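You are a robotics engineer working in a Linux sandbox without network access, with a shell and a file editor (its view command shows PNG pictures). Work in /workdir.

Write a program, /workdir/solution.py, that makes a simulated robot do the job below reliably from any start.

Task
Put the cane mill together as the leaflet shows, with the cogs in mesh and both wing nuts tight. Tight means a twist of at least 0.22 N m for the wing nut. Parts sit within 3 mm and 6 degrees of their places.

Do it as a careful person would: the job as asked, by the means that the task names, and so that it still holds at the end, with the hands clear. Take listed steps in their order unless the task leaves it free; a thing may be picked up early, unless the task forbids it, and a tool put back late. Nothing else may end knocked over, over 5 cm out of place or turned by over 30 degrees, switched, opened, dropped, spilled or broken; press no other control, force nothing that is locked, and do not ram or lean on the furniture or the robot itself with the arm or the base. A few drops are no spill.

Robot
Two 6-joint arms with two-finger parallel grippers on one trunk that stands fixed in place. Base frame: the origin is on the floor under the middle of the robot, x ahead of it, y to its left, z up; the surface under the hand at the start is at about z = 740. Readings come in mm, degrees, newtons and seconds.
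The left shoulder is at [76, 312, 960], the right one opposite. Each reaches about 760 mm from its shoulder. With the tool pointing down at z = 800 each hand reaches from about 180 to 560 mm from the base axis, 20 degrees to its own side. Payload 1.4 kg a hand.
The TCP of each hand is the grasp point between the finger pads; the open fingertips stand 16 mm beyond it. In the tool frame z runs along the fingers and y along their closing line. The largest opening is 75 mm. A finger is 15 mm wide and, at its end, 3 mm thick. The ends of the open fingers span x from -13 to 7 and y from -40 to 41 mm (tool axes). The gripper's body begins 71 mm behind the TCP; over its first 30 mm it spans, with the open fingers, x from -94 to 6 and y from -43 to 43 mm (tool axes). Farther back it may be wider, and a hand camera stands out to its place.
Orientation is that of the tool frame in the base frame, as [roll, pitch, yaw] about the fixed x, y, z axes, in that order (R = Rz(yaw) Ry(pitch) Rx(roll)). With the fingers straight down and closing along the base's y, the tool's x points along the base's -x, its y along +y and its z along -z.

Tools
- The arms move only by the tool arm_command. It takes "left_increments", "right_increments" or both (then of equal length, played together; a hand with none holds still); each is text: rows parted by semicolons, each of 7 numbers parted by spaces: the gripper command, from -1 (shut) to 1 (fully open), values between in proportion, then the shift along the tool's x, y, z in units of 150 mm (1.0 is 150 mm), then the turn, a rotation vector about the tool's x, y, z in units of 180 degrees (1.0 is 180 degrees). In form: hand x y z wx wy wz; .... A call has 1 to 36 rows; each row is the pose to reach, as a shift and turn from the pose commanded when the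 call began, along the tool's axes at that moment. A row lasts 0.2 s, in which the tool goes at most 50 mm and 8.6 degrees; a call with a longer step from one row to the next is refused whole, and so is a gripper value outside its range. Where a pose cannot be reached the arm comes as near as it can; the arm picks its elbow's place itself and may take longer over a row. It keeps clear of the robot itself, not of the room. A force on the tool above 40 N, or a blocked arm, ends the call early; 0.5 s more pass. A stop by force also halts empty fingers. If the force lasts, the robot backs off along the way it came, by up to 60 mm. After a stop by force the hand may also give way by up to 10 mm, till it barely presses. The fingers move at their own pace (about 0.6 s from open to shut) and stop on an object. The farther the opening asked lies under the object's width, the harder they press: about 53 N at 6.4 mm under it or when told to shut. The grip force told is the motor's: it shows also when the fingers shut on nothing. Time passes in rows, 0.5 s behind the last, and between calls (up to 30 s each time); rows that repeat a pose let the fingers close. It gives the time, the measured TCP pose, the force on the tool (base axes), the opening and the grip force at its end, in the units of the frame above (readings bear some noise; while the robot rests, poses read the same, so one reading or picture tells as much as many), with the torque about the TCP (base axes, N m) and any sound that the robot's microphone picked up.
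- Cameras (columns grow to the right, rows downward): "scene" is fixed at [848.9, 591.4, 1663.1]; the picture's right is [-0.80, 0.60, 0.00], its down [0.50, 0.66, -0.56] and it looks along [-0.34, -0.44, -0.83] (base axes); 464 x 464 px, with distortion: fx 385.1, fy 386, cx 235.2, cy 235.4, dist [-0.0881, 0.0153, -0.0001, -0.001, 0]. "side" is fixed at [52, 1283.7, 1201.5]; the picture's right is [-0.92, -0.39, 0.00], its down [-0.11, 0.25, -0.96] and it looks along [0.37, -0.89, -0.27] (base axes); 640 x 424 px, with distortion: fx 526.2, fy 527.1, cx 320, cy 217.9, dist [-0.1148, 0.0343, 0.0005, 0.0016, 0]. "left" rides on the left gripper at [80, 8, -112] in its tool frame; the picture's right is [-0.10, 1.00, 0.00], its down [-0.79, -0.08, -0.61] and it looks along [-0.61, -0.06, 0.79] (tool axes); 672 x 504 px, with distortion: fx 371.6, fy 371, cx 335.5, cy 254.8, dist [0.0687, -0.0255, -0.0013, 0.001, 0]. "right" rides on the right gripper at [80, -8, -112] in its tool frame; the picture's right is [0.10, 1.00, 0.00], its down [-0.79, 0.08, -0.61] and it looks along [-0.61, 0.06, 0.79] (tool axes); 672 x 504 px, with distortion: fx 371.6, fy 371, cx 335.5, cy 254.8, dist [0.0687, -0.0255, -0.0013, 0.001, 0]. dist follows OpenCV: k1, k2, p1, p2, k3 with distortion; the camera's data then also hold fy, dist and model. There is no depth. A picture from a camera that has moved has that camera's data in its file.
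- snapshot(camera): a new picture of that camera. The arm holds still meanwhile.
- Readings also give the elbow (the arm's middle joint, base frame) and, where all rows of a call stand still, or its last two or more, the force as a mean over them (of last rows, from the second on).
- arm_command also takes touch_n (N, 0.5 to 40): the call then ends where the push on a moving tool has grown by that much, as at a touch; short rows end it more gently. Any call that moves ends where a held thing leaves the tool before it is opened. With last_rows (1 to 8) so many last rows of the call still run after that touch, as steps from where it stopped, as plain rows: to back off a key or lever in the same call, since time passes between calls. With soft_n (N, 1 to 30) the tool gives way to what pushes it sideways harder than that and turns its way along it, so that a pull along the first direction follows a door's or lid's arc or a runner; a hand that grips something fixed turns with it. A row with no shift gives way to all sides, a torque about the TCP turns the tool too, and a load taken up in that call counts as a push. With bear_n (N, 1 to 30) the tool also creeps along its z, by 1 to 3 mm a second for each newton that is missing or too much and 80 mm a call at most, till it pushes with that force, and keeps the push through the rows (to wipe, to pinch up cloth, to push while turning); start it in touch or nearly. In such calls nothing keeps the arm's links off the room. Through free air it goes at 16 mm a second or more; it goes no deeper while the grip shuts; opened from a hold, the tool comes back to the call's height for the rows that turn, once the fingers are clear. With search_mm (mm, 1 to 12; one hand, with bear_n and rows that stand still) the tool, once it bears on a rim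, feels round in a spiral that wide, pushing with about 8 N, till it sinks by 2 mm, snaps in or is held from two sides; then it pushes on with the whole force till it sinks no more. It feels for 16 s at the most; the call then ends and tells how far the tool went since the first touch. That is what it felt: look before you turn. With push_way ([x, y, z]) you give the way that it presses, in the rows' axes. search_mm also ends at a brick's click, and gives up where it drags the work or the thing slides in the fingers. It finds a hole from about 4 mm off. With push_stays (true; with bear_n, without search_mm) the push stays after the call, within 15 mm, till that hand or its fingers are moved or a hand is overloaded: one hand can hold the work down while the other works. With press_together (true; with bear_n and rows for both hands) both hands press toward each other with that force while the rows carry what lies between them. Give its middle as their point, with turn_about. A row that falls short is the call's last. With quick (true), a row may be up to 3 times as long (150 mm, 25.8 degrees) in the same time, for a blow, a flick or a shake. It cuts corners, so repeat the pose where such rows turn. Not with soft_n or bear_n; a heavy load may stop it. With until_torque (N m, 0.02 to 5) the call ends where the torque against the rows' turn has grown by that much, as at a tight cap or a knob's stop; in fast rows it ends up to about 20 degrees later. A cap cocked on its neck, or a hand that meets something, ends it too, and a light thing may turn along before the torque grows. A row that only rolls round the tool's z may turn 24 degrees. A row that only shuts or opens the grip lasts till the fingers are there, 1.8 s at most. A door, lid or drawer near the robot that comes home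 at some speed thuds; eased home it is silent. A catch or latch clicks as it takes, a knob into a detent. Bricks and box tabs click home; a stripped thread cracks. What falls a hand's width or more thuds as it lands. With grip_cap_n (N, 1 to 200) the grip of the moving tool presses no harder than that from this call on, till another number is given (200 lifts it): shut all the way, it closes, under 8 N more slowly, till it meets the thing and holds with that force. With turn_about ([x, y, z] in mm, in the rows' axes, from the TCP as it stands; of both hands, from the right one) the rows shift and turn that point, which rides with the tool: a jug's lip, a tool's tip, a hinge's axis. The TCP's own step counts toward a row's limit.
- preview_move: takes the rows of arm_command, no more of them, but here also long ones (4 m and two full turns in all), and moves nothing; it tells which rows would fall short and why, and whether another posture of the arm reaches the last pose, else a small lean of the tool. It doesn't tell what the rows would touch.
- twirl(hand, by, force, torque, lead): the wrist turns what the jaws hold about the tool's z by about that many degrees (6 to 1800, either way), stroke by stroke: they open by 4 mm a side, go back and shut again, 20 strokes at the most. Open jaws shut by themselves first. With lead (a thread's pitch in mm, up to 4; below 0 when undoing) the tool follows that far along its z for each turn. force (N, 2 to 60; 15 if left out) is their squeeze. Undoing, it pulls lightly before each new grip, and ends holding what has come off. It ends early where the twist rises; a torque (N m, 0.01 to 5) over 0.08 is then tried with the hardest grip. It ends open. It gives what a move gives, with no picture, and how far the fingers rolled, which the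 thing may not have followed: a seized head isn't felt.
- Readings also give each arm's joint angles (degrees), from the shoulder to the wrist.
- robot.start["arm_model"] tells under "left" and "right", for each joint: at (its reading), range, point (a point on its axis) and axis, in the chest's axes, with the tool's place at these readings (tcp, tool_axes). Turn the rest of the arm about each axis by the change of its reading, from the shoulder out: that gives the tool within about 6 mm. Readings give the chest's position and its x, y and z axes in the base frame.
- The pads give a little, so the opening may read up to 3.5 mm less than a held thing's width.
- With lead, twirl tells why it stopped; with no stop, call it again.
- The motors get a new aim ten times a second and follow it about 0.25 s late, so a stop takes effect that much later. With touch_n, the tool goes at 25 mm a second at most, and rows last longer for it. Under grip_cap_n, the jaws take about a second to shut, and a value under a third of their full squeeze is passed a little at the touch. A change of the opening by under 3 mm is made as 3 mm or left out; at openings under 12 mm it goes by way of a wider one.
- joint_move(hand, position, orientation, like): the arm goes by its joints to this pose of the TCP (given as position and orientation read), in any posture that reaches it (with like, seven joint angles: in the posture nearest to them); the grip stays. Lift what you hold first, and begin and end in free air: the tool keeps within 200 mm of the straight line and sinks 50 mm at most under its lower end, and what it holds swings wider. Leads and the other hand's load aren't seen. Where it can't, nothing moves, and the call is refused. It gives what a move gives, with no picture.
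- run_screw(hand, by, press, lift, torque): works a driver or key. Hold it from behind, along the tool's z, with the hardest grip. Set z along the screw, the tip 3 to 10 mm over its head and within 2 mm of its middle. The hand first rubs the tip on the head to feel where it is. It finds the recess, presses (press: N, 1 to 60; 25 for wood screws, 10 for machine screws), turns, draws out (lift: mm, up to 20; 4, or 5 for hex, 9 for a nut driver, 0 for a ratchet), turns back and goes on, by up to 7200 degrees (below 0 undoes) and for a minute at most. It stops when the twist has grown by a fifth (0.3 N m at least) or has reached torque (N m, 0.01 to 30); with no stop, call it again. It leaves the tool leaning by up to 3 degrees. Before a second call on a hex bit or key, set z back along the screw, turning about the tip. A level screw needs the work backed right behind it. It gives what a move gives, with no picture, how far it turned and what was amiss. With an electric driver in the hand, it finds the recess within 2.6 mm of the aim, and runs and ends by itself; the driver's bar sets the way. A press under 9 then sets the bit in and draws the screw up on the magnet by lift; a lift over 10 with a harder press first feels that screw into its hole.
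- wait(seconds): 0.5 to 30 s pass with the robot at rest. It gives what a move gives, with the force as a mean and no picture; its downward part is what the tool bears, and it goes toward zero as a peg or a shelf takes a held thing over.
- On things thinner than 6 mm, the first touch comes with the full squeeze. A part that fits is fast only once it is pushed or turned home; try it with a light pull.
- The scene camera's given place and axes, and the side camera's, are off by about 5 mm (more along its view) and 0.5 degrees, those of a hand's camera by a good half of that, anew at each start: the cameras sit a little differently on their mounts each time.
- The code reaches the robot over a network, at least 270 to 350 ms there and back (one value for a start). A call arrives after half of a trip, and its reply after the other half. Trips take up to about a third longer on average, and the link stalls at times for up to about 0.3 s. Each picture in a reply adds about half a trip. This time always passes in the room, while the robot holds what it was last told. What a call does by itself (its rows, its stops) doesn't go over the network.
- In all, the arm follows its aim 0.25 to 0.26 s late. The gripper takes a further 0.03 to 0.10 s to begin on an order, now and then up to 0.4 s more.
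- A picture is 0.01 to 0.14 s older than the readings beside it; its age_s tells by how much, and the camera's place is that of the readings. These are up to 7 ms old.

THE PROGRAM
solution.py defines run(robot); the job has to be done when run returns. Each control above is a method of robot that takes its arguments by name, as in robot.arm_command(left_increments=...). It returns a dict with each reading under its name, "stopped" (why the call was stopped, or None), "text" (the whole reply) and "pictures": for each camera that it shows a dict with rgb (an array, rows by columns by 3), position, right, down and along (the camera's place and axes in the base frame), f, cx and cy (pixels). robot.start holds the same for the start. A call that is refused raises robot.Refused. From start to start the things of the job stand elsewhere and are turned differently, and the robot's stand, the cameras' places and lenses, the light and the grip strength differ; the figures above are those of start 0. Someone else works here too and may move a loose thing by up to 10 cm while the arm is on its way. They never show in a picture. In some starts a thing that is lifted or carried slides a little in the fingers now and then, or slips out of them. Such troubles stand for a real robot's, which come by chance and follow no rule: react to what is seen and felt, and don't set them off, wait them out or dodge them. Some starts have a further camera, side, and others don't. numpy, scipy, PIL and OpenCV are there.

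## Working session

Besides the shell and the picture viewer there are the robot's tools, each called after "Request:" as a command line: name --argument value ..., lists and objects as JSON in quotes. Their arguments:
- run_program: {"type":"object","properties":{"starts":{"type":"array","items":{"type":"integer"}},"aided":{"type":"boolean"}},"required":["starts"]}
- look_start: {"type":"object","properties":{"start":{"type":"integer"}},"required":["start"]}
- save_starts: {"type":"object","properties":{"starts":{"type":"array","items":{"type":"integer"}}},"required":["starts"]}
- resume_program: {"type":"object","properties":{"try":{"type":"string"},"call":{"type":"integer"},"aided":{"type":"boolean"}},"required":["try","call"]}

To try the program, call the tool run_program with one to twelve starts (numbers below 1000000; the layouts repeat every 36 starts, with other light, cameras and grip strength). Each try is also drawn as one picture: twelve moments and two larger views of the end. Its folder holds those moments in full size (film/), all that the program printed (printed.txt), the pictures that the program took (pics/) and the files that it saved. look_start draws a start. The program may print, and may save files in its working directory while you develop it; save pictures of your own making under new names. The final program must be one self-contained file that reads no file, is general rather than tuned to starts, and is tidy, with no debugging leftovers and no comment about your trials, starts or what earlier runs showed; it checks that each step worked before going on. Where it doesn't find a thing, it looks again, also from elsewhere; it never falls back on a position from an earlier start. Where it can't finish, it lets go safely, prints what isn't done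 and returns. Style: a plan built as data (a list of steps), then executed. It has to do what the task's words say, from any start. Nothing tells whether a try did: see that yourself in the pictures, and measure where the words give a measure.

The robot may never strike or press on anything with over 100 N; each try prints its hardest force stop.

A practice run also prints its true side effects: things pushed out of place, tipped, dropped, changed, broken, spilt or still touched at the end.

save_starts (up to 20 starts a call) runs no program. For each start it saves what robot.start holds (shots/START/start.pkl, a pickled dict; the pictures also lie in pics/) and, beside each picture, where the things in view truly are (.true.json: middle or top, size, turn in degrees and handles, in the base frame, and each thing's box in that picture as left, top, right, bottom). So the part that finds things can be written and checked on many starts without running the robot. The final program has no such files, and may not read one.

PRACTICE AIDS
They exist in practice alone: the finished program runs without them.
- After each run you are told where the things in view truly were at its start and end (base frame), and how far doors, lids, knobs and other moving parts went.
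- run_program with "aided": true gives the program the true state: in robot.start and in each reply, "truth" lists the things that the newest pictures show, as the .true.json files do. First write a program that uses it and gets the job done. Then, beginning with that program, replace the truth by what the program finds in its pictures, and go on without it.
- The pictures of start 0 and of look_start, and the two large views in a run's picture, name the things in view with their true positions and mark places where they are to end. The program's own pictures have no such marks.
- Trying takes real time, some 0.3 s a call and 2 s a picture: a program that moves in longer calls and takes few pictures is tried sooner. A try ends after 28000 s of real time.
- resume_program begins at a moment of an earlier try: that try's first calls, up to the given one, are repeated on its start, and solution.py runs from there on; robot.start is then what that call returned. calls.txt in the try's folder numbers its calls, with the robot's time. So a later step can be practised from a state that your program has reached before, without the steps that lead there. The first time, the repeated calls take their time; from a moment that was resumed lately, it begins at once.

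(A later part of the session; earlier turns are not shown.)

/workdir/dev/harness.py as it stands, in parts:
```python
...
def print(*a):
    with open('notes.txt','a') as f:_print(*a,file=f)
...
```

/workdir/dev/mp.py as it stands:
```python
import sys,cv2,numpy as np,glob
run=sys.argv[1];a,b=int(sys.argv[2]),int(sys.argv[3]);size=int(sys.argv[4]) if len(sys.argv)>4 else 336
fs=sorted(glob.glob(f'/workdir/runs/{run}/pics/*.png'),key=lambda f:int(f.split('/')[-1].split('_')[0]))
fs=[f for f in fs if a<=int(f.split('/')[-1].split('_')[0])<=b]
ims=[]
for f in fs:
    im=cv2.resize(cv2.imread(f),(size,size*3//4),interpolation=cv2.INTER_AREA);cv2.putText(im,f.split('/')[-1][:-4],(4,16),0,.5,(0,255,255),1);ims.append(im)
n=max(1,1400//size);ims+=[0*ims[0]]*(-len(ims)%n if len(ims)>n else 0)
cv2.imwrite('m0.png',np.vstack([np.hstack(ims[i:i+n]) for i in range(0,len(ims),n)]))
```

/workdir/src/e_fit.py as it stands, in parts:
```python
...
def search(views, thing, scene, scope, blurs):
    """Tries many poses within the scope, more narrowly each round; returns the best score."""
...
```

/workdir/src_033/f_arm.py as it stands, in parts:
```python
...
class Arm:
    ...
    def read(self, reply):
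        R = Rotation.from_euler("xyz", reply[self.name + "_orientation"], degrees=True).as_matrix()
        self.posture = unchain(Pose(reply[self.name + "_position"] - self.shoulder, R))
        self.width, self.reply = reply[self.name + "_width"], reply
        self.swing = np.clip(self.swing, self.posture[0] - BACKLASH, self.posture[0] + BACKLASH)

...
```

```bash
cd /workdir/dev; python3 mp.py 036_start292 428 550 350; sed -n 95,112p ../src/l_relay.py; sed -n 1410,1438p ../solution.py; sed -n 1950,2012p ../solution.py; sed -n 816,826p ../solution.py
```

```text
        seize(cell, hold)
        lift(cell, hold.arm)
        note("took", hold.arm.width, np.array(hold.arm.reply[hold.arm.name + "_wrist_force"]), hold.arm.grasp.inv().p - hold.tool.p)
        checkpoint(step.name + "_held", goal=hold.goal)
        if hold.final:
            put(cell, hold.arm, step, hold.goal)
        else:
            set_down(cell, hold.arm, hold.goal)
    raise Trouble(f"the {step.kind} cannot be brought to its place")


def fit_crank(cell, step):
    """Builds in the crank, turned as the square end of the drive roller stands."""
    roller = cell.built[step.onto[0]]
    find_square(cell, roller)
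    spin = upright(0, 0, 0, wrap(roller.pose.yaw - cell.bed.pose.yaw, 90))
    roller.seat = Pose(roller.seat.p, rot_z(roller.pose.yaw))
    crank = fit_part(cell, step._replace(place=step.place @ spin))
        if best is None:
            self.park(eye)
        elif not (eye.watching and clear(eye.tool) and worth(eye.tool) > 0.9 * worth(best)):
            eye.watching = self.move(eye, best, opening=75, rest=2)

    def look(self, arm, unsure=()):
        """Takes pictures at the mill and corrects by them the poses of the hands and of the held thing.

        Also corrects those of the unsure things, each within its spread.
        """
        arms, held = [arm] + [arm.mate] * arm.mate.watching, arm.held
        views = [self.picture(one) for one in arms]
        if held:
            held.pose = arm.tool @ arm.grasp
        for one, view in zip(arms, views):
            find_camera(view, self.landmarks(), self.things)
            one.correct(view)
        spreads = {view: loose(*CAMERA_DOUBT) for view in views} | dict(unsure)
        marks = self.landmarks() + [thing for thing in unsure if thing.kind not in LANDMARKS]
        if held:
            held.pose = arm.tool @ arm.grasp
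            find_held(views, held, marks, self.things, spreads, arm.tool)
        else:
            fit(views, marks, self.things, spreads, (2, 1.5, 1, 1))
        for one, view in zip(arms, views):
            one.correct(view)
        if held:
            arm.grasp = arm.tool.inv() @ held.pose
        return views
                            for stop in planner.stops(False) for arm in cell.arms.values())
    return None


def close_on(arm, goal):
    """From just over it, brings the open fingers to the goal pose."""
    arm.aim(TIP, goal, 1.5)
    for short in (2.0, 0.3, 0.0):
        if arm.tool(TIP)[2] - goal(TIP)[2] > 1.3:
            arm.sink(TIP, goal(TIP)[2] + short, free=short > 1)


def seize(cell, hold):
    """Goes over the thing, looks at it from near and from nearer, and grips it."""
    arm, thing, width = hold.arm, hold.thing, hold.grip.width
    others, spin = cell.besides(thing), thing.kind in PERIODS or thing.pose.tilt > 45

    def over(height):
        return (thing.pose @ hold.tool).shifted(UP * height)

    cell.make_way(arm, [over(0)])
    cell.go(arm, cell.way_out(arm, over(60), gape(width, 14)), opening=gape(width, 14), rest=2)
    support = pin_down(cell.picture(arm), thing, others, 8, 8 * spin, DEPTHS)
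    if support < 0.27:
        raise Lost(thing, "is not where it was")
    arm.slide(over(25), opening=gape(width, hold.grip.spare), rest=2)
    nearer = pin_down(cell.picture(arm), thing, others, 4, 3 * spin, DEPTHS[:3])
    if nearer < 0.45 * support:
        raise Lost(thing, "has been moved")
    arm.slide(over(10), 40, rest=2)
    close_on(arm, over(0))
    grasp = arm.tool.inv() @ thing.pose
    arm.grip(0, grip_cap_n=200)
    if not (0.55 * width if hold.grip.rough else width - 4.5) < arm.width < width + 2.5:
        arm.slacken(gape(max(width, arm.width), hold.grip.spare))
        arm.slide(over(60), 40, learn=False)
        raise Lost(thing, "was missed by the fingers")
    point = grasp(hold.grip.point)
    if len(hold.grip.headings) <= len(SQUARE) or hold.grip.bank:
        grasp = grasp.turned_about(point, turn(np.degrees(np.cross(grasp.R @ hold.tool.R[:, 1], (0, 1, 0)))))
    thing.haunts = [thing.pose, hold.goal]
    arm.held, arm.grasp, arm.span = thing, grasp.shifted((0, -point[1], 0)), arm.width


def lift(cell, arm):
    """Raises the held thing straight up until it is free of all others."""
    others, skin = cell.besides(arm.held), arm.tool(arm.load())
    for rise in (48, 70, 100, 130):
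        if least_gap(skin + UP * rise, others) > 3:
            break
    arm.slide(arm.tool.shifted(UP * rise), 40, learn=False)


def let_go(cell, arm, pose):
    """Opens the fingers as far as there is room, and rises till the camera shows the thing."""
    thing, spares = arm.held, (10, 8, 6, 4)
    roomy = [cell.clearances(arm, [arm.posture], opening=gape(arm.width, spare), tips=False)[0] > 3 for spare in spares]
    arm.held, thing.pose, thing.haunts = None, pose, []
    arm.slacken(gape(arm.width, spares[np.argmax(roomy[:-1] + [True])]))
    top = thing.pose(thing.model.corners)[:, 2].max()
    arm.slide(arm.tool.shifted(UP * max(top + 30 - arm.tool.p[2], 25)), 50, rest=2, learn=False)


        self.posture = unchain(Pose(reply[self.name + "_position"] - self.shoulder, R))
        self.width, self.reply = reply[self.name + "_width"], reply
        self.swing = np.clip(self.swing, self.posture[0] - BACKLASH, self.posture[0] + BACKLASH)

    def check_load(self):
        if self.held and self.width < 0.6 * self.span:
            thing, self.held = self.held, None
            thing.pose = self.tool @ self.grasp
            raise Lost(thing, "has slipped out of the fingers")

    def tool_at(self, posture, errors=None):
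```

View /workdir/dev/m0.png

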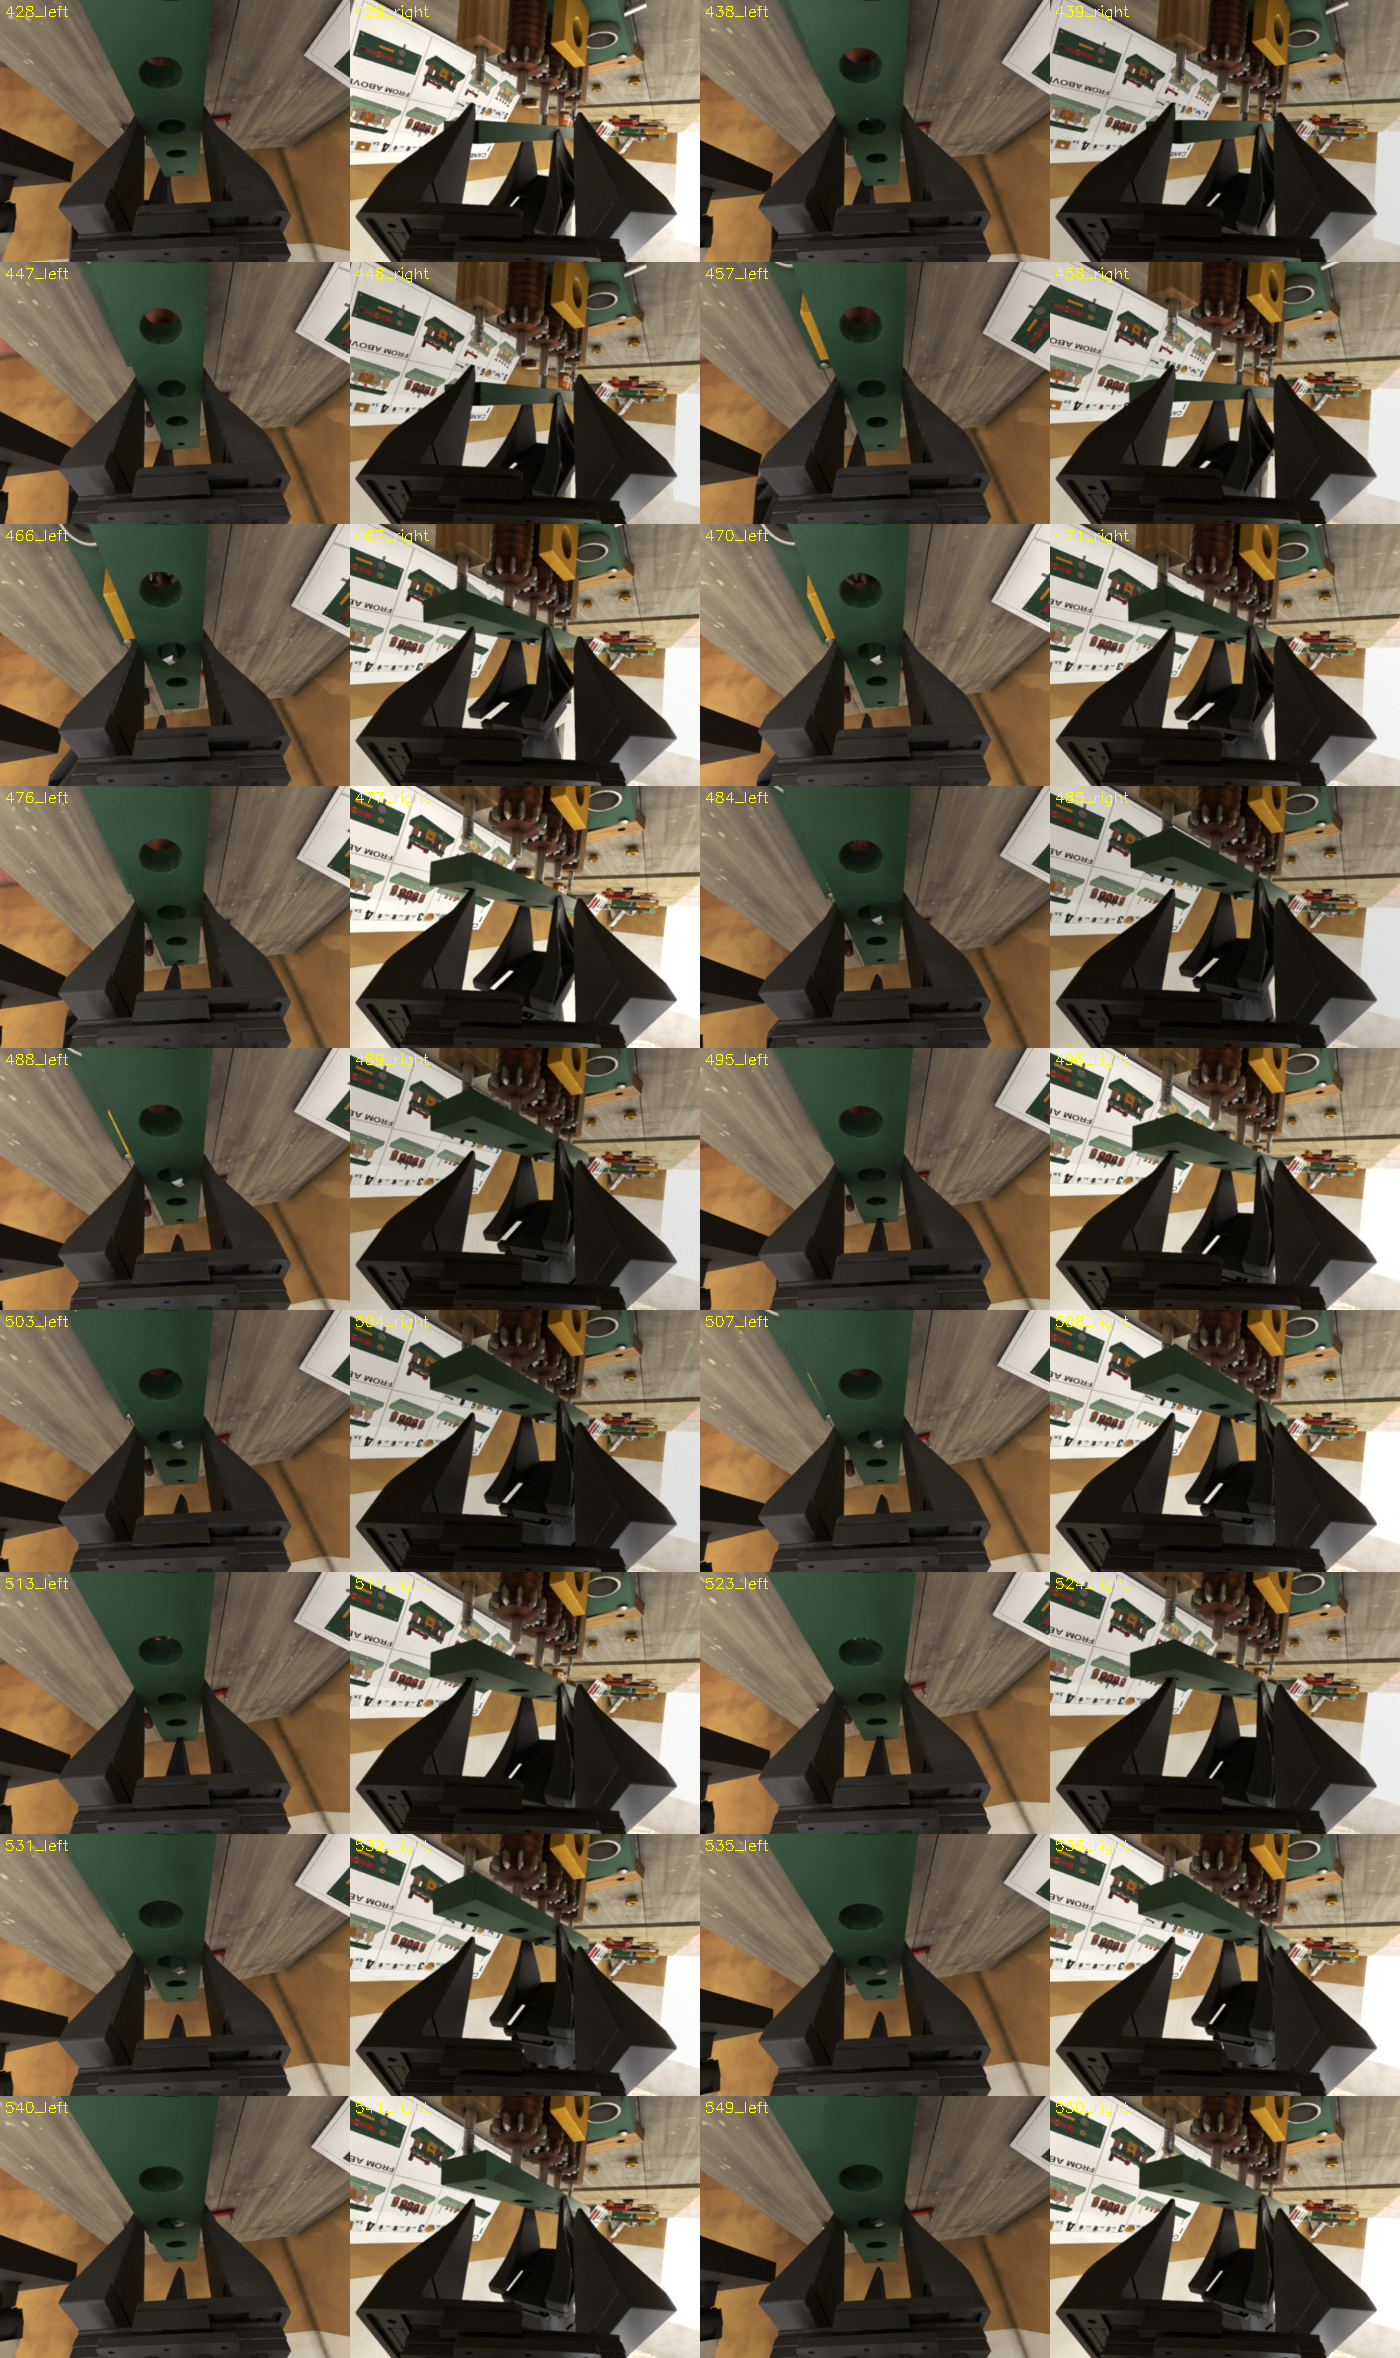

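```bash
cd /workdir/runs; ls -d 0[23]*_start* | tr '\n' ' '; echo; f=$(ls -d 032_start* | head -1); ls $f; grep -n "beam" $f/printed.txt | head; awk '/ beam$|^beam$/{p=1} p{print; n++} n>30{exit}' $f/printed.txt | cut -c1-220
```

```text
020_start13 020_start2 020_start30 020_start33 020_start4 020_start9 021_start13 021_start30 021_start33 021_start4 021_start9 022_start33 023_start33 024_start36 024_start40 024_start45 024_start49 024_start56 024_start59 024_start66 024_start69 025_start59 026_start59 027_start59 028_start15 028_start2 028_start21 028_start28 028_start49 028_start59 028_start66 028_start8 029_start100 029_start101 029_start102 029_start103 030_start104 030_start105 030_start106 030_start107 031_start113 031_start114 031_start124 031_start125 031_start126 031_start127 031_start134 031_start135 032_start149 032_start160 032_start163 032_start171 033_start201 033_start214 033_start227 033_start240 034_start149 035_start149 036_start253 036_start266 036_start279 036_start292 036_start305 036_start318 
calls.txt
cp_beam.pkl
cp_beam_held.pkl
cp_crank.pkl
cp_crank_held.pkl
cp_crank_square.pkl
cp_crank_still_square.pkl
cp_drive_roller.pkl
cp_drive_roller_held.pkl
cp_grip.pkl
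cp_grip_held.pkl
cp_guide.pkl
cp_guide_held.pkl
cp_left_lower_bush.pkl
cp_left_lower_bush_held.pkl
cp_left_post.pkl
cp_left_post_held.pkl
cp_left_post_square.pkl
cp_left_roller.pkl
cp_left_roller_held.pkl
cp_left_upper_bush.pkl
cp_left_upper_bush_held.pkl
cp_left_wing_nut.pkl
cp_left_wing_nut_held.pkl
cp_left_wing_nut_tight.pkl
cp_middle_lower_bush.pkl
cp_middle_lower_bush_held.pkl
cp_middle_upper_bush.pkl
cp_middle_upper_bush_held.pkl
cp_right_lower_bush.pkl
cp_right_lower_bush_held.pkl
cp_right_post.pkl
cp_right_post_held.pkl
cp_right_post_square.pkl
cp_right_roller.pkl
cp_right_roller_held.pkl
cp_right_upper_bush.pkl
cp_right_upper_bush_held.pkl
cp_right_wing_nut.pkl
cp_right_wing_nut_held.pkl
cp_right_wing_nut_tight.pkl
cp_strainer.pkl
cp_strainer_held.pkl
cp_survey.pkl
film
film.png
log.pkl
notes.txt
pics
printed.txt
solution.py
```

```bash
cd /workdir; sed -n 1374,1414p solution.py; sed -n 1839,1942p solution.py; sed -n 1007,1026p solution.py; grep -n "CAMERA_DOUBT\|^LANDMARKS" solution.py
```

```text
    def face(self, arm, point, distance, pitch, swing=0.0):
        """A view of the point, as nearly from this distance and side as is safe."""
        self.park(arm.mate)
        changes = itertools.product((0, 20, -20, 45, -45), (0, 10, -10, 20, 35), (0, 0.15, 0.3, 0.6, -0.2))
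        for more_swing, more_pitch, farther in sorted(changes, key=lambda c: norm(np.multiply(c, (1, 1.5, 120)))):
            pose = arm.facing(point, distance * (1 + farther), pitch + more_pitch, swing + more_swing)
            if arm.room(pose) > 2 and self.clearances(arm, [arm.posture_for(pose)], opening=75)[0] > 25:
                self.go(arm, pose, opening=arm.opening if arm.held else 75, rest=2)
                return self.look(arm)[0] if self.bed else self.picture(arm)
        raise Trouble(f"the {arm.name} camera cannot get a view")

    def watch(self, arm, poses, sights):
        """Places the other hand's camera where it shows the sights (things) while this arm goes to the poses."""
        eye = arm.mate
        limbs = [limb for pose in [*poses, arm.tool] for limb in arm.limbs(arm.posture_for(pose))]
        scene, view = self.besides(arm.held) + limbs[:3], View(eye.first_picture)
        view.screens = [(hand_model(75), eye.mount.inv(), 1.5)]
        middle = np.mean([thing.pose(thing.model.middle) for thing in sights], 0)
        own_sight = (poses[0] @ arm.mount).p - middle

        def worth(pose):
            view.pose = pose @ eye.mount
            seen = [sum(visible_edges(view, thing, scene)[2].sum() for thing in things) + 2
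                    for things in [self.landmarks(), *zip(sights)]]
            sight = view.pose.p - middle
            crossing = min(norm(np.cross(sight, own_sight)) / norm(sight) / norm(own_sight), 0.85)
            return crossing * np.exp(np.log(seen).mean()) / norm(sight) ** 2

        def clear(pose):
            return self.clearances(eye, [eye.posture_for(pose)], self.things + limbs, 75)[0] > 35

        places = [eye.facing(middle - lower * UP, distance, pitch, swing)
                  for distance in (230, 270, 320, 380) for lower in (0, 0.3 * (middle[2] - self.bed.pose.p[2]))
                  for pitch in range(5, 60, 10) for swing in (-60, -40, -20, 0, 20, 40, 60)]
        ranked = sorted((pose for pose in places if eye.room(pose) > 3), key=worth, reverse=True)
        best = next(filter(clear, ranked), None)
        if best is None:
            self.park(eye)
        elif not (eye.watching and clear(eye.tool) and worth(eye.tool) > 0.9 * worth(best)):
            eye.watching = self.move(eye, best, opening=75, rest=2)

class Planner:
    """Finds how the hands can carry one thing to a step's place, with all others standing as they do.

    At a stop on the table the thing changes hands, is turned, or is stood up by a quarter turn.
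    """

    def __init__(self, cell, thing, step, gone=None):
        self.cell, self.thing, self.step, self.others = cell, thing, step, cell.besides(thing, gone)
        self.place = cell.bed.pose @ step.place
        self.grips = GRIPS[thing.kind] + [grip._replace(spare=4.0, cost=grip.cost + 8) for grip in GRIPS[thing.kind]]
        for name in ("strain", "squeeze", "takings", "stops", "onward"):
            setattr(self, name, functools.lru_cache(None)(getattr(self, name)))

    def strain(self, arm, pose, heights, grip, heading, pitch):
        """The cost of the arm's posture with this grip, which it has to keep at these heights over the pose."""
        R = pose.R @ aimed(heading, pitch, grip.bank)
        if abs(R[2, 1]) > (0.45 if heights == TAKING else 0.12) or R[2, 2] > -0.3 or R[2, 0] > 0.72:
            return np.inf
        tool = pose @ grip.tool(heading, pitch)
        *_, lean, roll = unchain(tool.shifted(-arm.shoulder))
        room = -1 if abs(roll) > HIGHEST[5] + 5 else min(arm.room(tool.shifted(UP * height)) for height in heights)
        awkward = abs(roll) / 40 + abs(lean) / 25 + 2.2 * abs(R[2, 0] / R[2, 2]) + 20 * abs(R[2, 1])
        return np.inf if room < 1 else 30 / (room + 1) + awkward + 60 * max(R[2, 0] - 0.55, -R[2, 0] - 0.77, 0)

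    def squeeze(self, arm, pose, heights, grip, heading, pitch):
        """The cost of how near the open hand comes to the thing itself and to others."""
        tool, taking = grip.tool(heading, pitch), heights == TAKING
        own = hand_balls(2 * round(gape(grip.width, grip.spare if taking else 5) / 2), arm.side)
        for height in (0, 6, 12) if taking else (0,):
            gaps = self.thing.model.gaps(tool(own[:, :3]) + height * pose.R[2])
            if (gaps - own[:, 3] - 6 * (own[:, 2] < -60)).min() < 1:
                return np.inf
        postures = [arm.posture_for((pose @ tool).shifted(UP * (heights[0] + height))) for height in (0, 12, 25, 45)]
        opening = gape(grip.width, grip.spare if taking else 4)
        if self.cell.clearances(arm, postures[:1], self.others, opening)[0] < -2:
            return np.inf
        gap = self.cell.clearances(arm, postures, self.others, opening, tips=False).min()
        return np.inf if gap < 1.5 else 24 / min(gap, 12) - 2

    def takings(self, arm, start):
        """The ways (cost, grip, heading, skew, pitch) in which the arm reaches the thing."""
        ways = [(grip.cost + self.strain(arm, start, TAKING, grip.spun(0), heading + skew, pitch),
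                 grip, heading, skew, pitch)
                for grip in self.grips for heading in grip.headings for skew in {0, grip.skew, -grip.skew}
                for pitch in ([0] if grip.bank else range(-180, 180, 5))]
        return sorted((way for way in ways if way[0] < np.inf), key=lambda way: way[0])

    def hold(self, arm, start, goal, final=True):
        """The best way for this arm to carry the thing from start to the goal: the step's place, or a stop.

        A thing that is tipped on the way to a stop may be let go while it still leans.
        """
        step, kind, best, least = self.step, self.thing.kind, None, np.inf
        heights = (step.let_go, max(step.entry, step.via[2]) + 18) if final else (0, 38)
        slack = 0 if final or abs(start.tilt - goal.tilt) < 40 else LEANS.get(kind, 0)
        for first, grip, heading, skew, pitch in self.takings(arm, start):
            if first > least or final and grip.rough:
                continue
            ends = [(grip.spun(spin), (heading + spin) % 360, pitch + lean)
                    for spin in range(0, 360, PERIODS.get(kind, 10))
                    for lean in ({0} if grip.bank else {0, slack, -slack})]
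            costs = [first + self.strain(arm, goal, heights, *end) + 2 * (end[2] != pitch) for end in ends]
            for cost, end in sorted(zip(costs, ends)):
                if cost < least:
                    cost += self.squeeze(arm, start, TAKING, grip, heading + skew, pitch)
                if cost < least:
                    cost += self.squeeze(arm, goal, heights, *end)
                if cost < least:
                    tool, least = grip.tool(heading + skew, pitch), cost
                    best = Hold(cost, arm, self.thing, grip, tool, goal @ Grip.tool(*end) @ tool.inv(), final)
        return best

    def stops(self, lying):
        kind = self.thing.kind
        period = 360 if lying else PERIODS.get(kind, 30) * (not kind.endswith("roller"))
        return [pose for stance in STANCES[kind][lying:][:1]
                for pose in resting_places(self.cell, self.thing, stance, period)]

    def onward(self, start, count):
        """The best first carry from this pose by way of so many stops at the most, at the cost of the whole way."""
        arms = self.cell.arms
        if not count:
            return cheapest(self.hold(arms[hand], start, self.place) for hand in self.step.hands)
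        best = self.onward(start, count - 1)
        if not best or best.cost > (25 if start.tilt > 45 else 13):
            for stop in self.stops(False) + (self.stops(True) if start.tilt > 45 and start is self.thing.pose else []):
                rest, toll = self.onward(stop, count - 1), 6 if stop.tilt > 45 else 2
                if rest and (not best or rest.cost + toll + 2 < best.cost):
                    hold = cheapest(self.hold(arm, start, stop, False) for arm in arms.values())
                    weight = 0.3 if start.tilt < 45 else 0.8
                    best = cheapest([best, hold and hold._replace(cost=rest.cost + toll + weight * hold.cost)])
        return best


def plan_carry(cell, step, things):
    """The next carry of one of the things on its way to the step's place, or None."""
    planners = [Planner(cell, thing, step) for thing in things]
    for count in range(4):
        best = cheapest(planner.onward(planner.thing.pose, count) for planner in planners)
        if best and (best.cost < 13 or count > 1 or count and best.cost < 40):
            break
    return best


    def snapshot(self):
        view = View(self.robot.snapshot(camera=self.name)["pictures"][self.name])
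        view.pose = self.tool @ self.mount
        view.screens = [(hand_model(round(self.width)), self.mount.inv(), 1.5)]
        return view

    def correct(self, view):
        """Takes the hand to be where its fitted view says."""
        self.fix = Pose()
        self.fix = self.tool.inv() @ view.pose @ self.mount.inv()

    def find_mount(self):
        """Fits the camera's place on the hand to the outline of the fingers in its first picture."""
        view, hand, found = View(self.first_picture), Thing("hand", Pose(), finger_outline(self.width)), []
        for shift in itertools.product((0, -4, 4), (0, -3, 3), (0, -7, 7)):
            view.pose = self.mount @ Pose(shift)
            fit([view], [hand], [], {view: loose(3, 3, 4, 0.1, 0.1, 0.1)}, (8, 6, 4, 3, 2, 1.5, 1, 1))
            found.append((edge_support([view], hand, [])[0] - 0.003 * norm(view.pose.p - self.mount.p), view.pose))
        self.mount = best_of(found)[1]

1217:LANDMARKS = ("post", "guide", "beam")
1218:CAMERA_DOUBT = vec(3, 3, 3, 0.5, 0.5, 0.5)      # how far a hand's camera may be from where its arm tells
1427:        spreads = {view: loose(*CAMERA_DOUBT) for view in views} | dict(unsure)
1446:        fit([view], marks, scene, {view: loose(*CAMERA_DOUBT)}, (6, 5, 4, 3, 2, 1.5, 1))
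1449:        found.append((support - 0.004 * norm(view.pose.minus(start) / CAMERA_DOUBT) ** 2, view.pose))
```

```bash
cd /workdir/runs; f=032_start149; awk '/ beam *$/{p=1} p{print; n++} n>22{exit}' $f/notes.txt | cut -c1-200; cat > /workdir/dev/beamstat.py <<'E'
import glob,re
for d in sorted(glob.glob('/workdir/runs/02[4-9]_*')+glob.glob('/workdir/runs/03[0-2]_*')):
    try: L=open(d+'/notes.txt').read().splitlines()
    except: continue
    on=False;out=[]
    for l in L:
        if re.search(r' beam *$',l): on=True
        elif re.search(r'wing nut *$',l): on=False
        if on:
            if ' plan ' in l: out.append('\n    '+l[l.index('plan'):][:90]+' ')
            if ' looked' in l: out.append('L')
            if ' stuck' in l: out.append('s')
    print(d.split('/')[-1],''.join(o for o in out if 'False' not in o))
E
python3 /workdir/dev/beamstat.py
```

```text
    326 837 beam
    326 837 plan True right 17.2 [ 0.2  7.1 -7.1] -15.0 0.0 11.0
    329 851 far 0.7 [ 546.9 -197.7  738.2]
    331 854 near 0.6 [ 546.9 -197.3  738.6]
    337 866 took 43.9 [-0.4 -0.5 -5.9] [0.1 0.  0.1]
    341 880 slide 0.7
    341 880 staged [ 1.   3.1 83. ] [ 0.8 -0.3 -0.3] F [-4.2 -0.8 -5.6]
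    345 886 slide 0.5 0.6 0.6 0.6
    345 886 looked [-0.4  1.8 37.2] [-0.6 -0.5 -0.4] F [ 5.5  2.9 -4.3]
    348 896 aimed 0.0 [-0.5  0.9 35.3] [-0.6 -0.5 -0. ] F [ 1.1 -0.6 -4.6]
    349 898 sunk [-0.8  1.7 32.8] [-0.6 -0.5 -0.1] F [-0.7 -0.9 -4.3]
    350 900 pressed [ 1.4  0.  14.9] [-2.  -1.7 -0.2] F [ 0.8  2.7 -3.5]
    351 902 home [-1.4 -0.6  1.2] [0.2 0.6 0.4] F [ 3.2  0.9 -2.2]
    355 905 left [ 0.1  1.   0.1  0.   0.5 -0. ] 0.6 0.1 0.0 0.0 0.6 0.1
    355 905 right wing nut
    355 905 plan True right 10.1 [ 1.3  3.2 -9.4] 0.0 0.0 10.0
    357 913 far 0.7 [ 401.7 -289.5  740.1]
    359 916 near 0.6 [ 401.3 -289.   740.8]
    365 929 took 15.7 [ 0.6  0.2 -2.6] [-0.9 -0.  -0.1]
    368 934 slide 0.5 0.5 0.5 0.5
    368 934 staged [ 0.5  0.5 31.2] [-0.3 -0.6 -0.5] F [-3.7 -2.  -1.7]
    371 941 slide 0.6 0.5 0.5 0.4
    371 941 looked [-2.3  0.1 11.2] [-0.2  0.2  0.2] F [ 5.1  2.5 -0.5]
024_start36 
024_start40 
024_start45 
024_start49 
024_start56 
024_start59 
024_start66 
024_start69 
025_start59 
026_start59 
027_start59 
028_start15 
    plan True left 16.4 [ 0.  -7.1 -7.1] -15.0 0.0 11.0 Ls
028_start2 
028_start21 
    plan True left 18.7 [-0.  -6.4 -7.7] -15.0 0.0 11.0 LLL
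028_start28 
    plan True left 13.0 [ 0.  -6.4 -7.7] 0.0 0.0 11.0 L
028_start49 
    plan True left 13.3 [ 0.  -6.4 -7.7] 0.0 0.0 11.0 Ls
028_start59 
    plan True right 18.0 [ 0.1  7.7 -6.4] 15.0 0.0 11.0 Ls
028_start66 
    plan True left 14.6 [-0.  -6.4 -7.7] 0.0 0.0 11.0 LL
028_start8 
029_start100 
029_start101 
029_start102 
029_start103 
030_start104 
030_start105 
030_start106 
030_start107 
    plan True left 16.4 [-0.1 -6.4 -7.7] 0.0 0.0 11.0 
    plan True left 17.4 [-0.1 -6.4 -7.7] -15.0 0.0 11.0 
    plan True left 17.0 [-0.1 -6.4 -7.7] -15.0 0.0 11.0 
    plan True left 17.3 [-0.1 -6.4 -7.7] -15.0 0.0 11.0 
    plan True left 4.8 [ 3.9 -1.5 -9.1] 0.0 0.0 106.0 
    plan True right 18.6 [ 5.   5.8 -6.4] 0.0 0.0 106.0 
    plan True left 11.4 [ 7.5 -1.5 -6.4] 0.0 0.0 106.0 
    plan True right 13.1 [ 7.5 -1.5 -6.4] 0.0 0.0 106.0 
031_start113 
    plan True right 19.9 [ 0.2  6.4 -7.7] 15.0 0.0 11.0 LLLLLLLLLLLL
031_start114 
031_start124 
    plan True left 12.4 [ 0.  -6.4 -7.7] 0.0 0.0 11.0 L
031_start125 
    plan True left 12.3 [ 0.1 -6.4 -7.7] 0.0 0.0 11.0 Ls
031_start126 
    plan True left 12.9 [-0.  -6.4 -7.7] 0.0 0.0 11.0 Ls
031_start127 
031_start134 
    plan True right 16.0 [-0.2  7.7 -6.4] 15.0 0.0 11.0 LLs
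031_start135 
    plan True left 19.4 [ 0.2 -6.4 -7.7] -15.0 0.0 11.0 LLLLLLLLLLLL
    plan True left 19.5 [ 0.2 -6.4 -7.7] -15.0 0.0 11.0 LLLLLLLLLLLL
    plan True left 19.4 [ 0.2 -6.4 -7.7] -15.0 0.0 11.0 LLLLLLLLLLLL
    plan True left 19.5 [ 0.2 -6.4 -7.7] -15.0 0.0 11.0 LLLLLLLLLLLL
    plan True left 19.5 [ 0.2 -6.4 -7.7] -15.0 0.0 11.0 LLLLLLLLLLLL
    plan True left 19.4 [ 0.2 -6.4 -7.7] -15.0 0.0 11.0 LLLLLLLLLLLL
    plan True left 19.5 [ 0.2 -6.4 -7.7] -15.0 0.0 11.0 LLLLLLLLLLLL
032_start149 
    plan True right 17.2 [ 0.2  7.1 -7.1] -15.0 0.0 11.0 L
032_start160 
    plan True left 12.5 [ 0.  -6.4 -7.7] 0.0 0.0 11.0 L
032_start163 
    plan True left 14.7 [-0.  -6.4 -7.7] 0.0 0.0 11.0 L
032_start171 
    plan True left 17.5 [ 0.2 -7.1 -7.1] 15.0 0.0 11.0 LLLLLLLLs
    plan True left 18.2 [ 0.2 -7.1 -7.1] 15.0 0.0 11.0 LLLLLLLLs
```

```bash
cd /workdir/runs; f=032_start171; awk '/ beam *$/{p=1} / wing nut *$/{p=0} p{print}' $f/notes.txt | cut -c1-130 | head -90; cat ../dev/vw.py; cat ../dev/lg.py | head -60
```

```text
    358 918 beam
    358 918 plan False right 22.7 [-0.1  3.4 -9.4] 0.0 0.0 11.0
    362 933 far 0.7 [ 573.6 -138.4  736.2]
    364 936 near 0.7 [ 573.  -138.9  736.5]
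    369 948 took 43.7 [-0.4  0.  -6. ] [-0.4 -0.   0.5]
    374 967 down [-1.4 -2.8 -0.2] [-0.6  0.3  0.5] F [-0.6  0.7  0.7]
    377 971 rests True [-2.9  2.2 -0.2  0.5  0.1  0.7]
    377 971 plan True left 17.5 [ 0.2 -7.1 -7.1] 15.0 0.0 11.0
    381 987 far 0.7 [368.8  37.5 739.9]
    383 990 near 0.6 [368.7  37.3 739.8]
    390 1006 took 44.1 [ 0.2  0.1 -6.3] [ 0.8 -0.  -0.9]
    394 1018 slide 0.7
    394 1018 staged [-0.  -0.4 80.2] [0.5 0.4 0.5] F [-6.   0.  -5.6]
    398 1024 slide 0.6 0.6 0.5 0.1
    398 1024 looked [-1.3  2.6 43.9] [0.2 0.2 0.2] F [ 5.  -0.7 -3.6]
    400 1033 aimed 0.0 [ 0.3  2.  44.6] [-0.  -0.3 -0. ] F [-0.9  0.4 -4.7]
    401 1035 sunk [ 0.2  1.2 30.3] [-1.5  0.1 -0.1] F [-4.   0.9 -3.5]
    402 1037 pressed [-0.5  0.7 29.3] [-1.6  0.3 -0. ] F [-0.8  0.2  2.5]
    406 1041 slide 0.6 0.5 0.5 0.1
    406 1041 looked [-0.2  0.4 40. ] [-0.3 -0.5  0.2] F [ 5.8 -0.3 -4.6]
    407 1046 aimed 0.0 [ 0.6  1.7 40.3] [ 0.  -0.6 -0.1] F [-2.3 -0.3 -4.8]
    408 1048 sunk [ 0.5  1.7 33.8] [-0.5 -0.4 -0. ] F [-1.   1.1 -4.7]
    409 1050 pressed [-0.4  1.3 29.2] [-1. -0.  0.] F [-4.9  1.3  0.9]
    413 1054 slide 0.6 0.5 0.5 0.1
    413 1054 looked [ 0.1  0.6 38.6] [-0.7 -0.1 -0. ] F [ 5.7 -1.5 -3.6]
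    414 1060 aimed 0.0 [-0.4  0.5 38.1] [-0.7  0.1 -0.1] F [-0.2 -0.4 -4.8]
    415 1062 sunk [-0.5 -0.3 30.9] [-1.5  0.3 -0.1] F [-1.7  1.  -3.9]
    416 1064 pressed [-0.7 -0.6 29.4] [-1.7  0.4 -0.1] F [-1.8  0.   1.7]
    420 1067 slide 0.6 0.5 0.5 0.2
    420 1067 looked [ 0.1  0.9 39.1] [-0.3 -0.3 -0.1] F [ 4.8 -1.6 -4. ]
    422 1075 aimed 0.0 [ 1.4  0.5 39.7] [-0.7 -0.7  0. ] F [-0.4  0.1 -4.9]
    423 1077 sunk [ 1.2  0.7 33.6] [-1.1 -0.5  0. ] F [-0.5  0.3 -4.3]
    424 1079 pressed [ 0.7  0.4 29.4] [-1.5 -0.2  0.1] F [-4.4  0.   0.6]
    428 1083 slide 0.6 0.5 0.5 0.1
    428 1083 looked [ 0.5 -0.5 38.9] [-0.3  0.  -0.3] F [ 5.1 -0.3 -4.7]
    430 1091 aimed 0.0 [-0.   2.4 38.5] [0.2 0.3 0.1] F [ 1.6 -0.8 -4.9]
    431 1093 sunk [ 0.2  2.  31.2] [-0.6  0.4  0. ] F [-2.7  0.9 -3.9]
    432 1095 pressed [-0.1  1.7 29.2] [-0.7  0.5  0. ] F [0.2 0.6 2.6]
    436 1099 slide 0.6 0.5 0.5 0.1
    436 1099 looked [-0.3  0.1 36.7] [-0.6  0.   0.2] F [ 4.9 -1.4 -3.3]
    438 1107 aimed 0.0 [-0.4 -1.3 35.7] [-0.9  0.   0.2] F [-0.1 -0.5 -4.5]
    439 1109 sunk [-0.4 -1.1 33. ] [-1.   0.1  0. ] F [-1.1  1.2 -4. ]
    440 1110 pressed [-1.  -1.7 28.6] [-1.5  0.4  0.1] F [-1.6  0.4  2.5]
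    444 1114 slide 0.6 0.5 0.5 0.1
    444 1114 looked [-0.2 -0.3 39.7] [-0.3 -0.3 -0. ] F [ 5.6 -0.4 -4.1]
    446 1123 aimed 0.0 [ 2.5  2.2 40.4] [ 0.1 -1.1 -0. ] F [-0.8 -0.1 -4. ]
    447 1125 sunk [ 2.4  2.1 34.4] [-0.2 -1.   0. ] F [ 0.4  0.5 -3.7]
    448 1127 pressed [ 1.8  1.4 29.6] [-0.7 -0.7  0. ] F [-4.7  0.7  0.4]
    452 1131 slide 0.6 0.5 0.5 0.1
    452 1131 looked [ 0.6 -0.4 38.8] [-0.5  0.3 -0.1] F [ 4.9 -1.5 -4. ]
    455 1142 aimed 0.0 [-1.7  2.2 37. ] [ 0.1  1.2 -0.1] F [-0.9  0.1 -5.2]
    456 1144 sunk [-1.4  1.7 33.1] [-0.3  1.2 -0.1] F [-2.9  0.3 -2.8]
    457 1146 pressed [-0.8  0.5 25. ] [-1.1  1.1 -0.2] F [-0.8  2.  -0.6]
    458 1147 home [ 0.4  0.7 20.4] [ 0.6 -1.9  0.1] F [1.6 1.2 3. ]
    460 1147 slide 0.2 0.3 0.3 0.5
    460 1147 stuck [ 0.8 -0.  18.8] [ 0.6 -4.   0.2] F [1.6 1.2 3. ]
    462 1154 home [-0.5  1.2  1.6] [-0.1 -0.6  0.2] F [0.8 3.  7.6]
    466 1158 left [ 1.1 -0.3  0.2  0.5  0.4  0.8] 0.1 0.1 0.1 0.0 0.1 0.0
beam: the beam is not to be seen in its place
    466 1158 beam
    471 1173 examined beam 1.2 [539.   54.3 865.9] 3.5 [-0.   0.1  1. ] 119.8 4.0 118.2 176.0 61.3 0.0 20.3 0.0 118.2 176.0 -1.5 1
    471 1173 plan True left 18.2 [ 0.2 -7.1 -7.1] 15.0 0.0 11.0
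    473 1186 far 0.7 [538.9  52.3 860.7]
    475 1189 near 0.5 [538.1  51.  860.6]
    480 1200 took 44.1 [-2.9  0.7 -5.1] [ 1.2 -0.  -1.2]
    485 1210 slide 0.7
    485 1210 staged [ 0.7  0.7 75.8] [-0.1  0.3  0.3] F [ 4.7 -1.  -3.7]
    489 1216 slide 0.6 0.5 0.5 0.2
    489 1216 looked [-1.7  0.9 40.2] [-0.4  0.5  0.2] F [ 5.3 -1.9 -3.4]
    491 1224 aimed 0.0 [-0.1  1.  40.9] [-0.5  0.   0. ] F [ 0.1 -0.2 -5.5]
    492 1226 sunk [-0.2 -0.1 30.5] [-1.7  0.3  0.1] F [-4.1  0.9 -4.9]
    493 1228 pressed [-0.6 -0.8 29.3] [-1.7  0.4  0.1] F [-0.3  0.8  3.7]
    497 1232 slide 0.6 0.5 0.5 0.2
    497 1232 looked [-0.8 -0.5 39.6] [-0.2 -0.2 -0.1] F [ 5.  -0.8 -3.2]
    500 1243 aimed 0.0 [ 0.1 -0.1 40.1] [-0.1 -0.5  0. ] F [ 0.8 -0.2 -4.4]
    501 1245 sunk [-0.1 -1.  30.4] [-1.2 -0.2 -0.1] F [-2.8  0.3 -3.8]
    502 1247 pressed [-0.6 -1.1 29.5] [-1.2 -0.   0.1] F [-1.9 -0.2  2.1]
    506 1251 slide 0.6 0.5 0.5 0.1
    506 1251 looked [-0.6 -0.4 40.3] [-0.8  0.2 -0.2] F [ 5.9 -0.3 -4.2]
    507 1257 aimed 0.0 [-0.7  1.2 39.6] [-0.5  0.2 -0. ] F [ 0.4  0.5 -4.2]
    508 1259 sunk [-1.1  0.3 31.4] [-1.4  0.5  0. ] F [ 0.1 -0.4 -3.7]
    509 1261 pressed [-0.9  0.3 28.7] [-1.5  0.5 -0.1] F [-0.8  1.3  0. ]
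    513 1265 slide 0.6 0.5 0.5 0.1
    513 1265 looked [-1.1 -0.6 38.9] [-0.5 -0.2  0.1] F [ 4.6 -0.5 -4.6]
    516 1276 aimed 0.0 [ 1.4 -0.2 40.6] [-0.5 -1.  -0. ] F [-0.7  0.  -5.2]
    517 1278 sunk [ 0.8 -1.  31.6] [-1.4 -0.6  0.1] F [-0.6  0.1 -1.6]
    518 1280 pressed [ 0.3 -1.6 29.5] [-1.7 -0.4  0. ] F [-2.2  1.3  1.9]
    522 1284 slide 0.6 0.5 0.5 0.1
    522 1284 looked [-1.1 -1.  41.5] [-0.4  0.6 -0.1] F [ 5.5 -0.8 -3.8]
    523 1290 aimed 0.0 [-0.3  3.2 41.8] [0.5 0.4 0. ] F [-0.8  0.3 -4.3]
from lib import *
D=load(sys.argv[1]);calls=[int(c) for c in sys.argv[2].split(',')];size=int(sys.argv[3]) if len(sys.argv)>3 else 448;ims=[]
for c in calls:
    e=min(D['views'],key=lambda e:abs(e['call']-c));v=getview(D,e);T=things_of(e['things'] or [])
    im=overlay(v,T,s=size/672) if T and len(sys.argv)<5 else cv2.resize(v.rgb[:,:,::-1],None,fx=size/672,fy=size/672,interpolation=cv2.INTER_AREA);cv2.putText(im,str(e['call']),(4,16),0,.5,(0,255,255),1);ims.append(im)
n=max(1,1400//size);ims+=[0*ims[0]]*(-len(ims)%n if len(ims)>n else 0)
cv2.imwrite('m0.png',np.vstack([np.hstack(ims[i:i+n]) for i in range(0,len(ims),n)]))
from lib import *
D=load(sys.argv[1]);a,b=int(sys.argv[2]),int(sys.argv[3]);B=Pose(*D['bed'])
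np.set_printoptions(precision=1)
for e in D['log']:
    if a<=e['call']<=b:
        if e['k']=='view':print(e['call'],'view',os.path.basename(e['file']),e['caller'][-2:])
        else:print(e['call'],round(e['t']),e['arm'][0],e['caller'][-2:],e['rows'],'at',B.inv()(e['tool']),'w',e['width'],'lead',e['sent']-e['q'],'bias',e['bias'],'F',np.array(e['force']),*[t[:60] for t in e['text']])
```

```bash
cd /workdir; sed -n 555,698p solution.py
```

```text
        return self.kind, self.model


def visible_edges(view, thing, scene):
    """The thing's edge points that the view shows, with tangents and weights, in its own frame."""
    points, tangents, weights = thing.looks[1].edges(thing.pose.inv()(view.pose.p))
    keep = weights > 0
    others = [other for other in scene if other is not thing]
    keep[keep] = view.shows(thing.pose(points[keep]), [Thing(thing.kind, thing.pose, thing.looks[1])] + others)
    return points[keep], tangents[keep], weights[keep]


def visible_faces(view, thing, scene):
    """Points of the thing's body that the view shows, in its own frame."""
    points = thing.model.paint
    return points[view.shows(thing.pose(points), [other for other in scene if other is not thing])]


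def saturate(strength):
    return strength ** 2 / (strength ** 2 + 4.0 ** 2)


def match_edges(view, points, tangents, reach):
    """For model edge points, the likeliest picture edge: normals, offsets and confidences."""
    uv, normals, length = view.across(points, tangents)
    offsets, strength = view.edge_profiles(uv, normals, np.ceil(reach * 2 + 1))
    before, here, after = strength[:, :-2], strength[:, 1:-1], strength[:, 2:]
    peak = (here >= before) & (here > after)
    places = offsets[1:-1] + 0.25 * np.clip((before - after) / np.minimum(before - 2 * here + after, -1e-6), -1, 1)
    merit = peak * saturate(here) * here ** 0.25 * np.exp(-0.5 * (places / reach) ** 2)
    best = np.arange(len(uv)), merit.argmax(1)
    return uv, normals, places[best], peak[best] * saturate(here[best]) * np.minimum(1, 1.5 * length)


def edge_slopes(view, points, normals):
    """How many pixels each edge point moves across its edge per mm along the base's axes."""
    uv = view.project(points)[0]
    return np.stack([np.einsum("ij,ij->i", view.project(points + 0.05 * axis)[0] - uv, normals)
                     for axis in np.eye(3)], 1) / 0.05


def step_slopes(slopes, points, pivot):
    """The same for a step (shift, turn) of a pose at the pivot."""
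    return np.c_[slopes, np.cross(points - pivot, slopes) * np.pi / 180]


# ----------------------------------------------------------------------------------- fitting

def loose(*sigmas, axes=np.eye(3)):
    """The spread of a pose: how far it may shift along, and turn about, each of the axes."""
    return (np.kron(np.eye(2), axes) * sigmas)[:, np.flatnonzero(sigmas)]


def hinged(scope, lever):
    """The same spread, where its turns go about a point from which the lever leads to the pose."""
    shifts, turns = np.split(scope, 2)
    return np.vstack([shifts + np.cross(np.radians(turns), lever, axis=0), turns])


def set_poses(poses):
    for owner, pose in poses.items():
        owner.pose = pose


def best_of(results):
    """Of results that begin with their merit, the best one."""
    return max(results, key=lambda result: result[0])


def fit(views, things, scene, spreads, reaches, rider=None):
    """Moves the views and things that have a spread until the things' edges meet the pictures'.

    The rider is a thing in the hand of the first view: it moves along with that.
    Returns how much the pictures told about each of them, as an information matrix of its step.
    """
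    starts = {owner: owner.pose for owner in spreads}
    columns = {owner: slice(6 * k, 6 * k + 6) for k, owner in enumerate(spreads)}
    basis = block_diag(*spreads.values())
    if rider:
        basis[columns[rider]] += hinged(basis[columns[views[0]]], rider.pose.p - views[0].pose.p)
    amounts, edges = np.zeros(basis.shape[1]), {}
    for count, reach in enumerate(reaches):
        told, pull = np.zeros((len(basis), len(basis))), np.zeros(len(basis))
        for view, thing in itertools.product(views, things):
            if count % 3 == 0:
                edges[view, thing] = visible_edges(view, thing, scene)
            points, tangents, weights = edges[view, thing]
            if len(points) < 4:
                continue
            points = thing.pose(points)
            _, normals, offsets, trust = match_edges(view, points, tangents @ thing.pose.R.T, reach)
            slopes, rates = edge_slopes(view, points, normals), np.zeros((len(points), len(basis)))
            for owner, sense in ((thing, 1), (view, -1)):
                if owner in spreads:
                    rates[:, columns[owner]] = sense * step_slopes(slopes, points, owner.pose.p)
            weights = weights * trust / (1 + (offsets / (0.6 * reach)) ** 2) ** 2 / 0.8 ** 2
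            told += rates.T @ (rates * weights[:, None])
            pull += rates.T @ (weights * offsets)
        amounts += np.linalg.solve(basis.T @ told @ basis + np.eye(len(amounts)), basis.T @ pull - amounts)
        set_poses({owner: starts[owner].nudged((basis @ amounts)[columns[owner]]) for owner in spreads})
    return {owner: told[part, part] for owner, part in columns.items()}


def edge_support(views, thing, scene):
    """The share of the thing's visible edges that the pictures confirm, and how many there are."""
    met = total = 0.0
    for view in views:
        points, tangents, weights = visible_edges(view, thing, scene)
        if len(points):
            _, _, offsets, trust = match_edges(view, thing.pose(points), tangents @ thing.pose.R.T, 1.0)
            met += weights @ (trust * np.exp(-0.5 * (offsets / 0.8) ** 2))
            total += weights.sum()
    return met / (total + 3), total


def stepped_pixels(view, thing, points, steps):
    """Where points of the thing come to lie in the picture after each of the small steps."""
    points = thing.pose(points)
    pixels = view.project(points)[0]
    return [np.clip(pixels[:, k] + 0.5 + steps @ step_slopes(
        edge_slopes(view, points, np.eye(2)[[k] * len(points)]), points, thing.pose.p).T,
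        0, view.size[k] - 1).astype(int) for k in (1, 0)]


def step_scores(views, thing, scene, steps, blur):
    """For each step of the thing, how well the pictures show its edges and its colour."""
    edges, colours, edge_count, colour_count = np.zeros(len(steps)), np.zeros(len(steps)), 3.0, 3.0
    for view in views:
        points, tangents, weights = visible_edges(view, thing, scene)
        if len(points) < 4:
            continue
        some = slice(None, None, len(points) // 120 + 1)
        points, tangents, weights = points[some], tangents[some], weights[some] * some.step
        normals = view.across(thing.pose(points), tangents @ thing.pose.R.T)[1]
        layers = np.round(np.arctan2(normals[:, 1], normals[:, 0]) * 6 / np.pi).astype(int) % 6
        edges += view.edge_maps(blur)[(layers, *stepped_pixels(view, thing, points, steps))] @ weights
        edge_count += weights.sum()
        points = visible_faces(view, thing, scene)
        if len(points):
            colours += view.likeness(thing.looks[0])[tuple(stepped_pixels(view, thing, points, steps))].sum(1)
            colour_count += len(points)
    return edges / 255 / edge_count + 0.5 * colours / colour_count
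```

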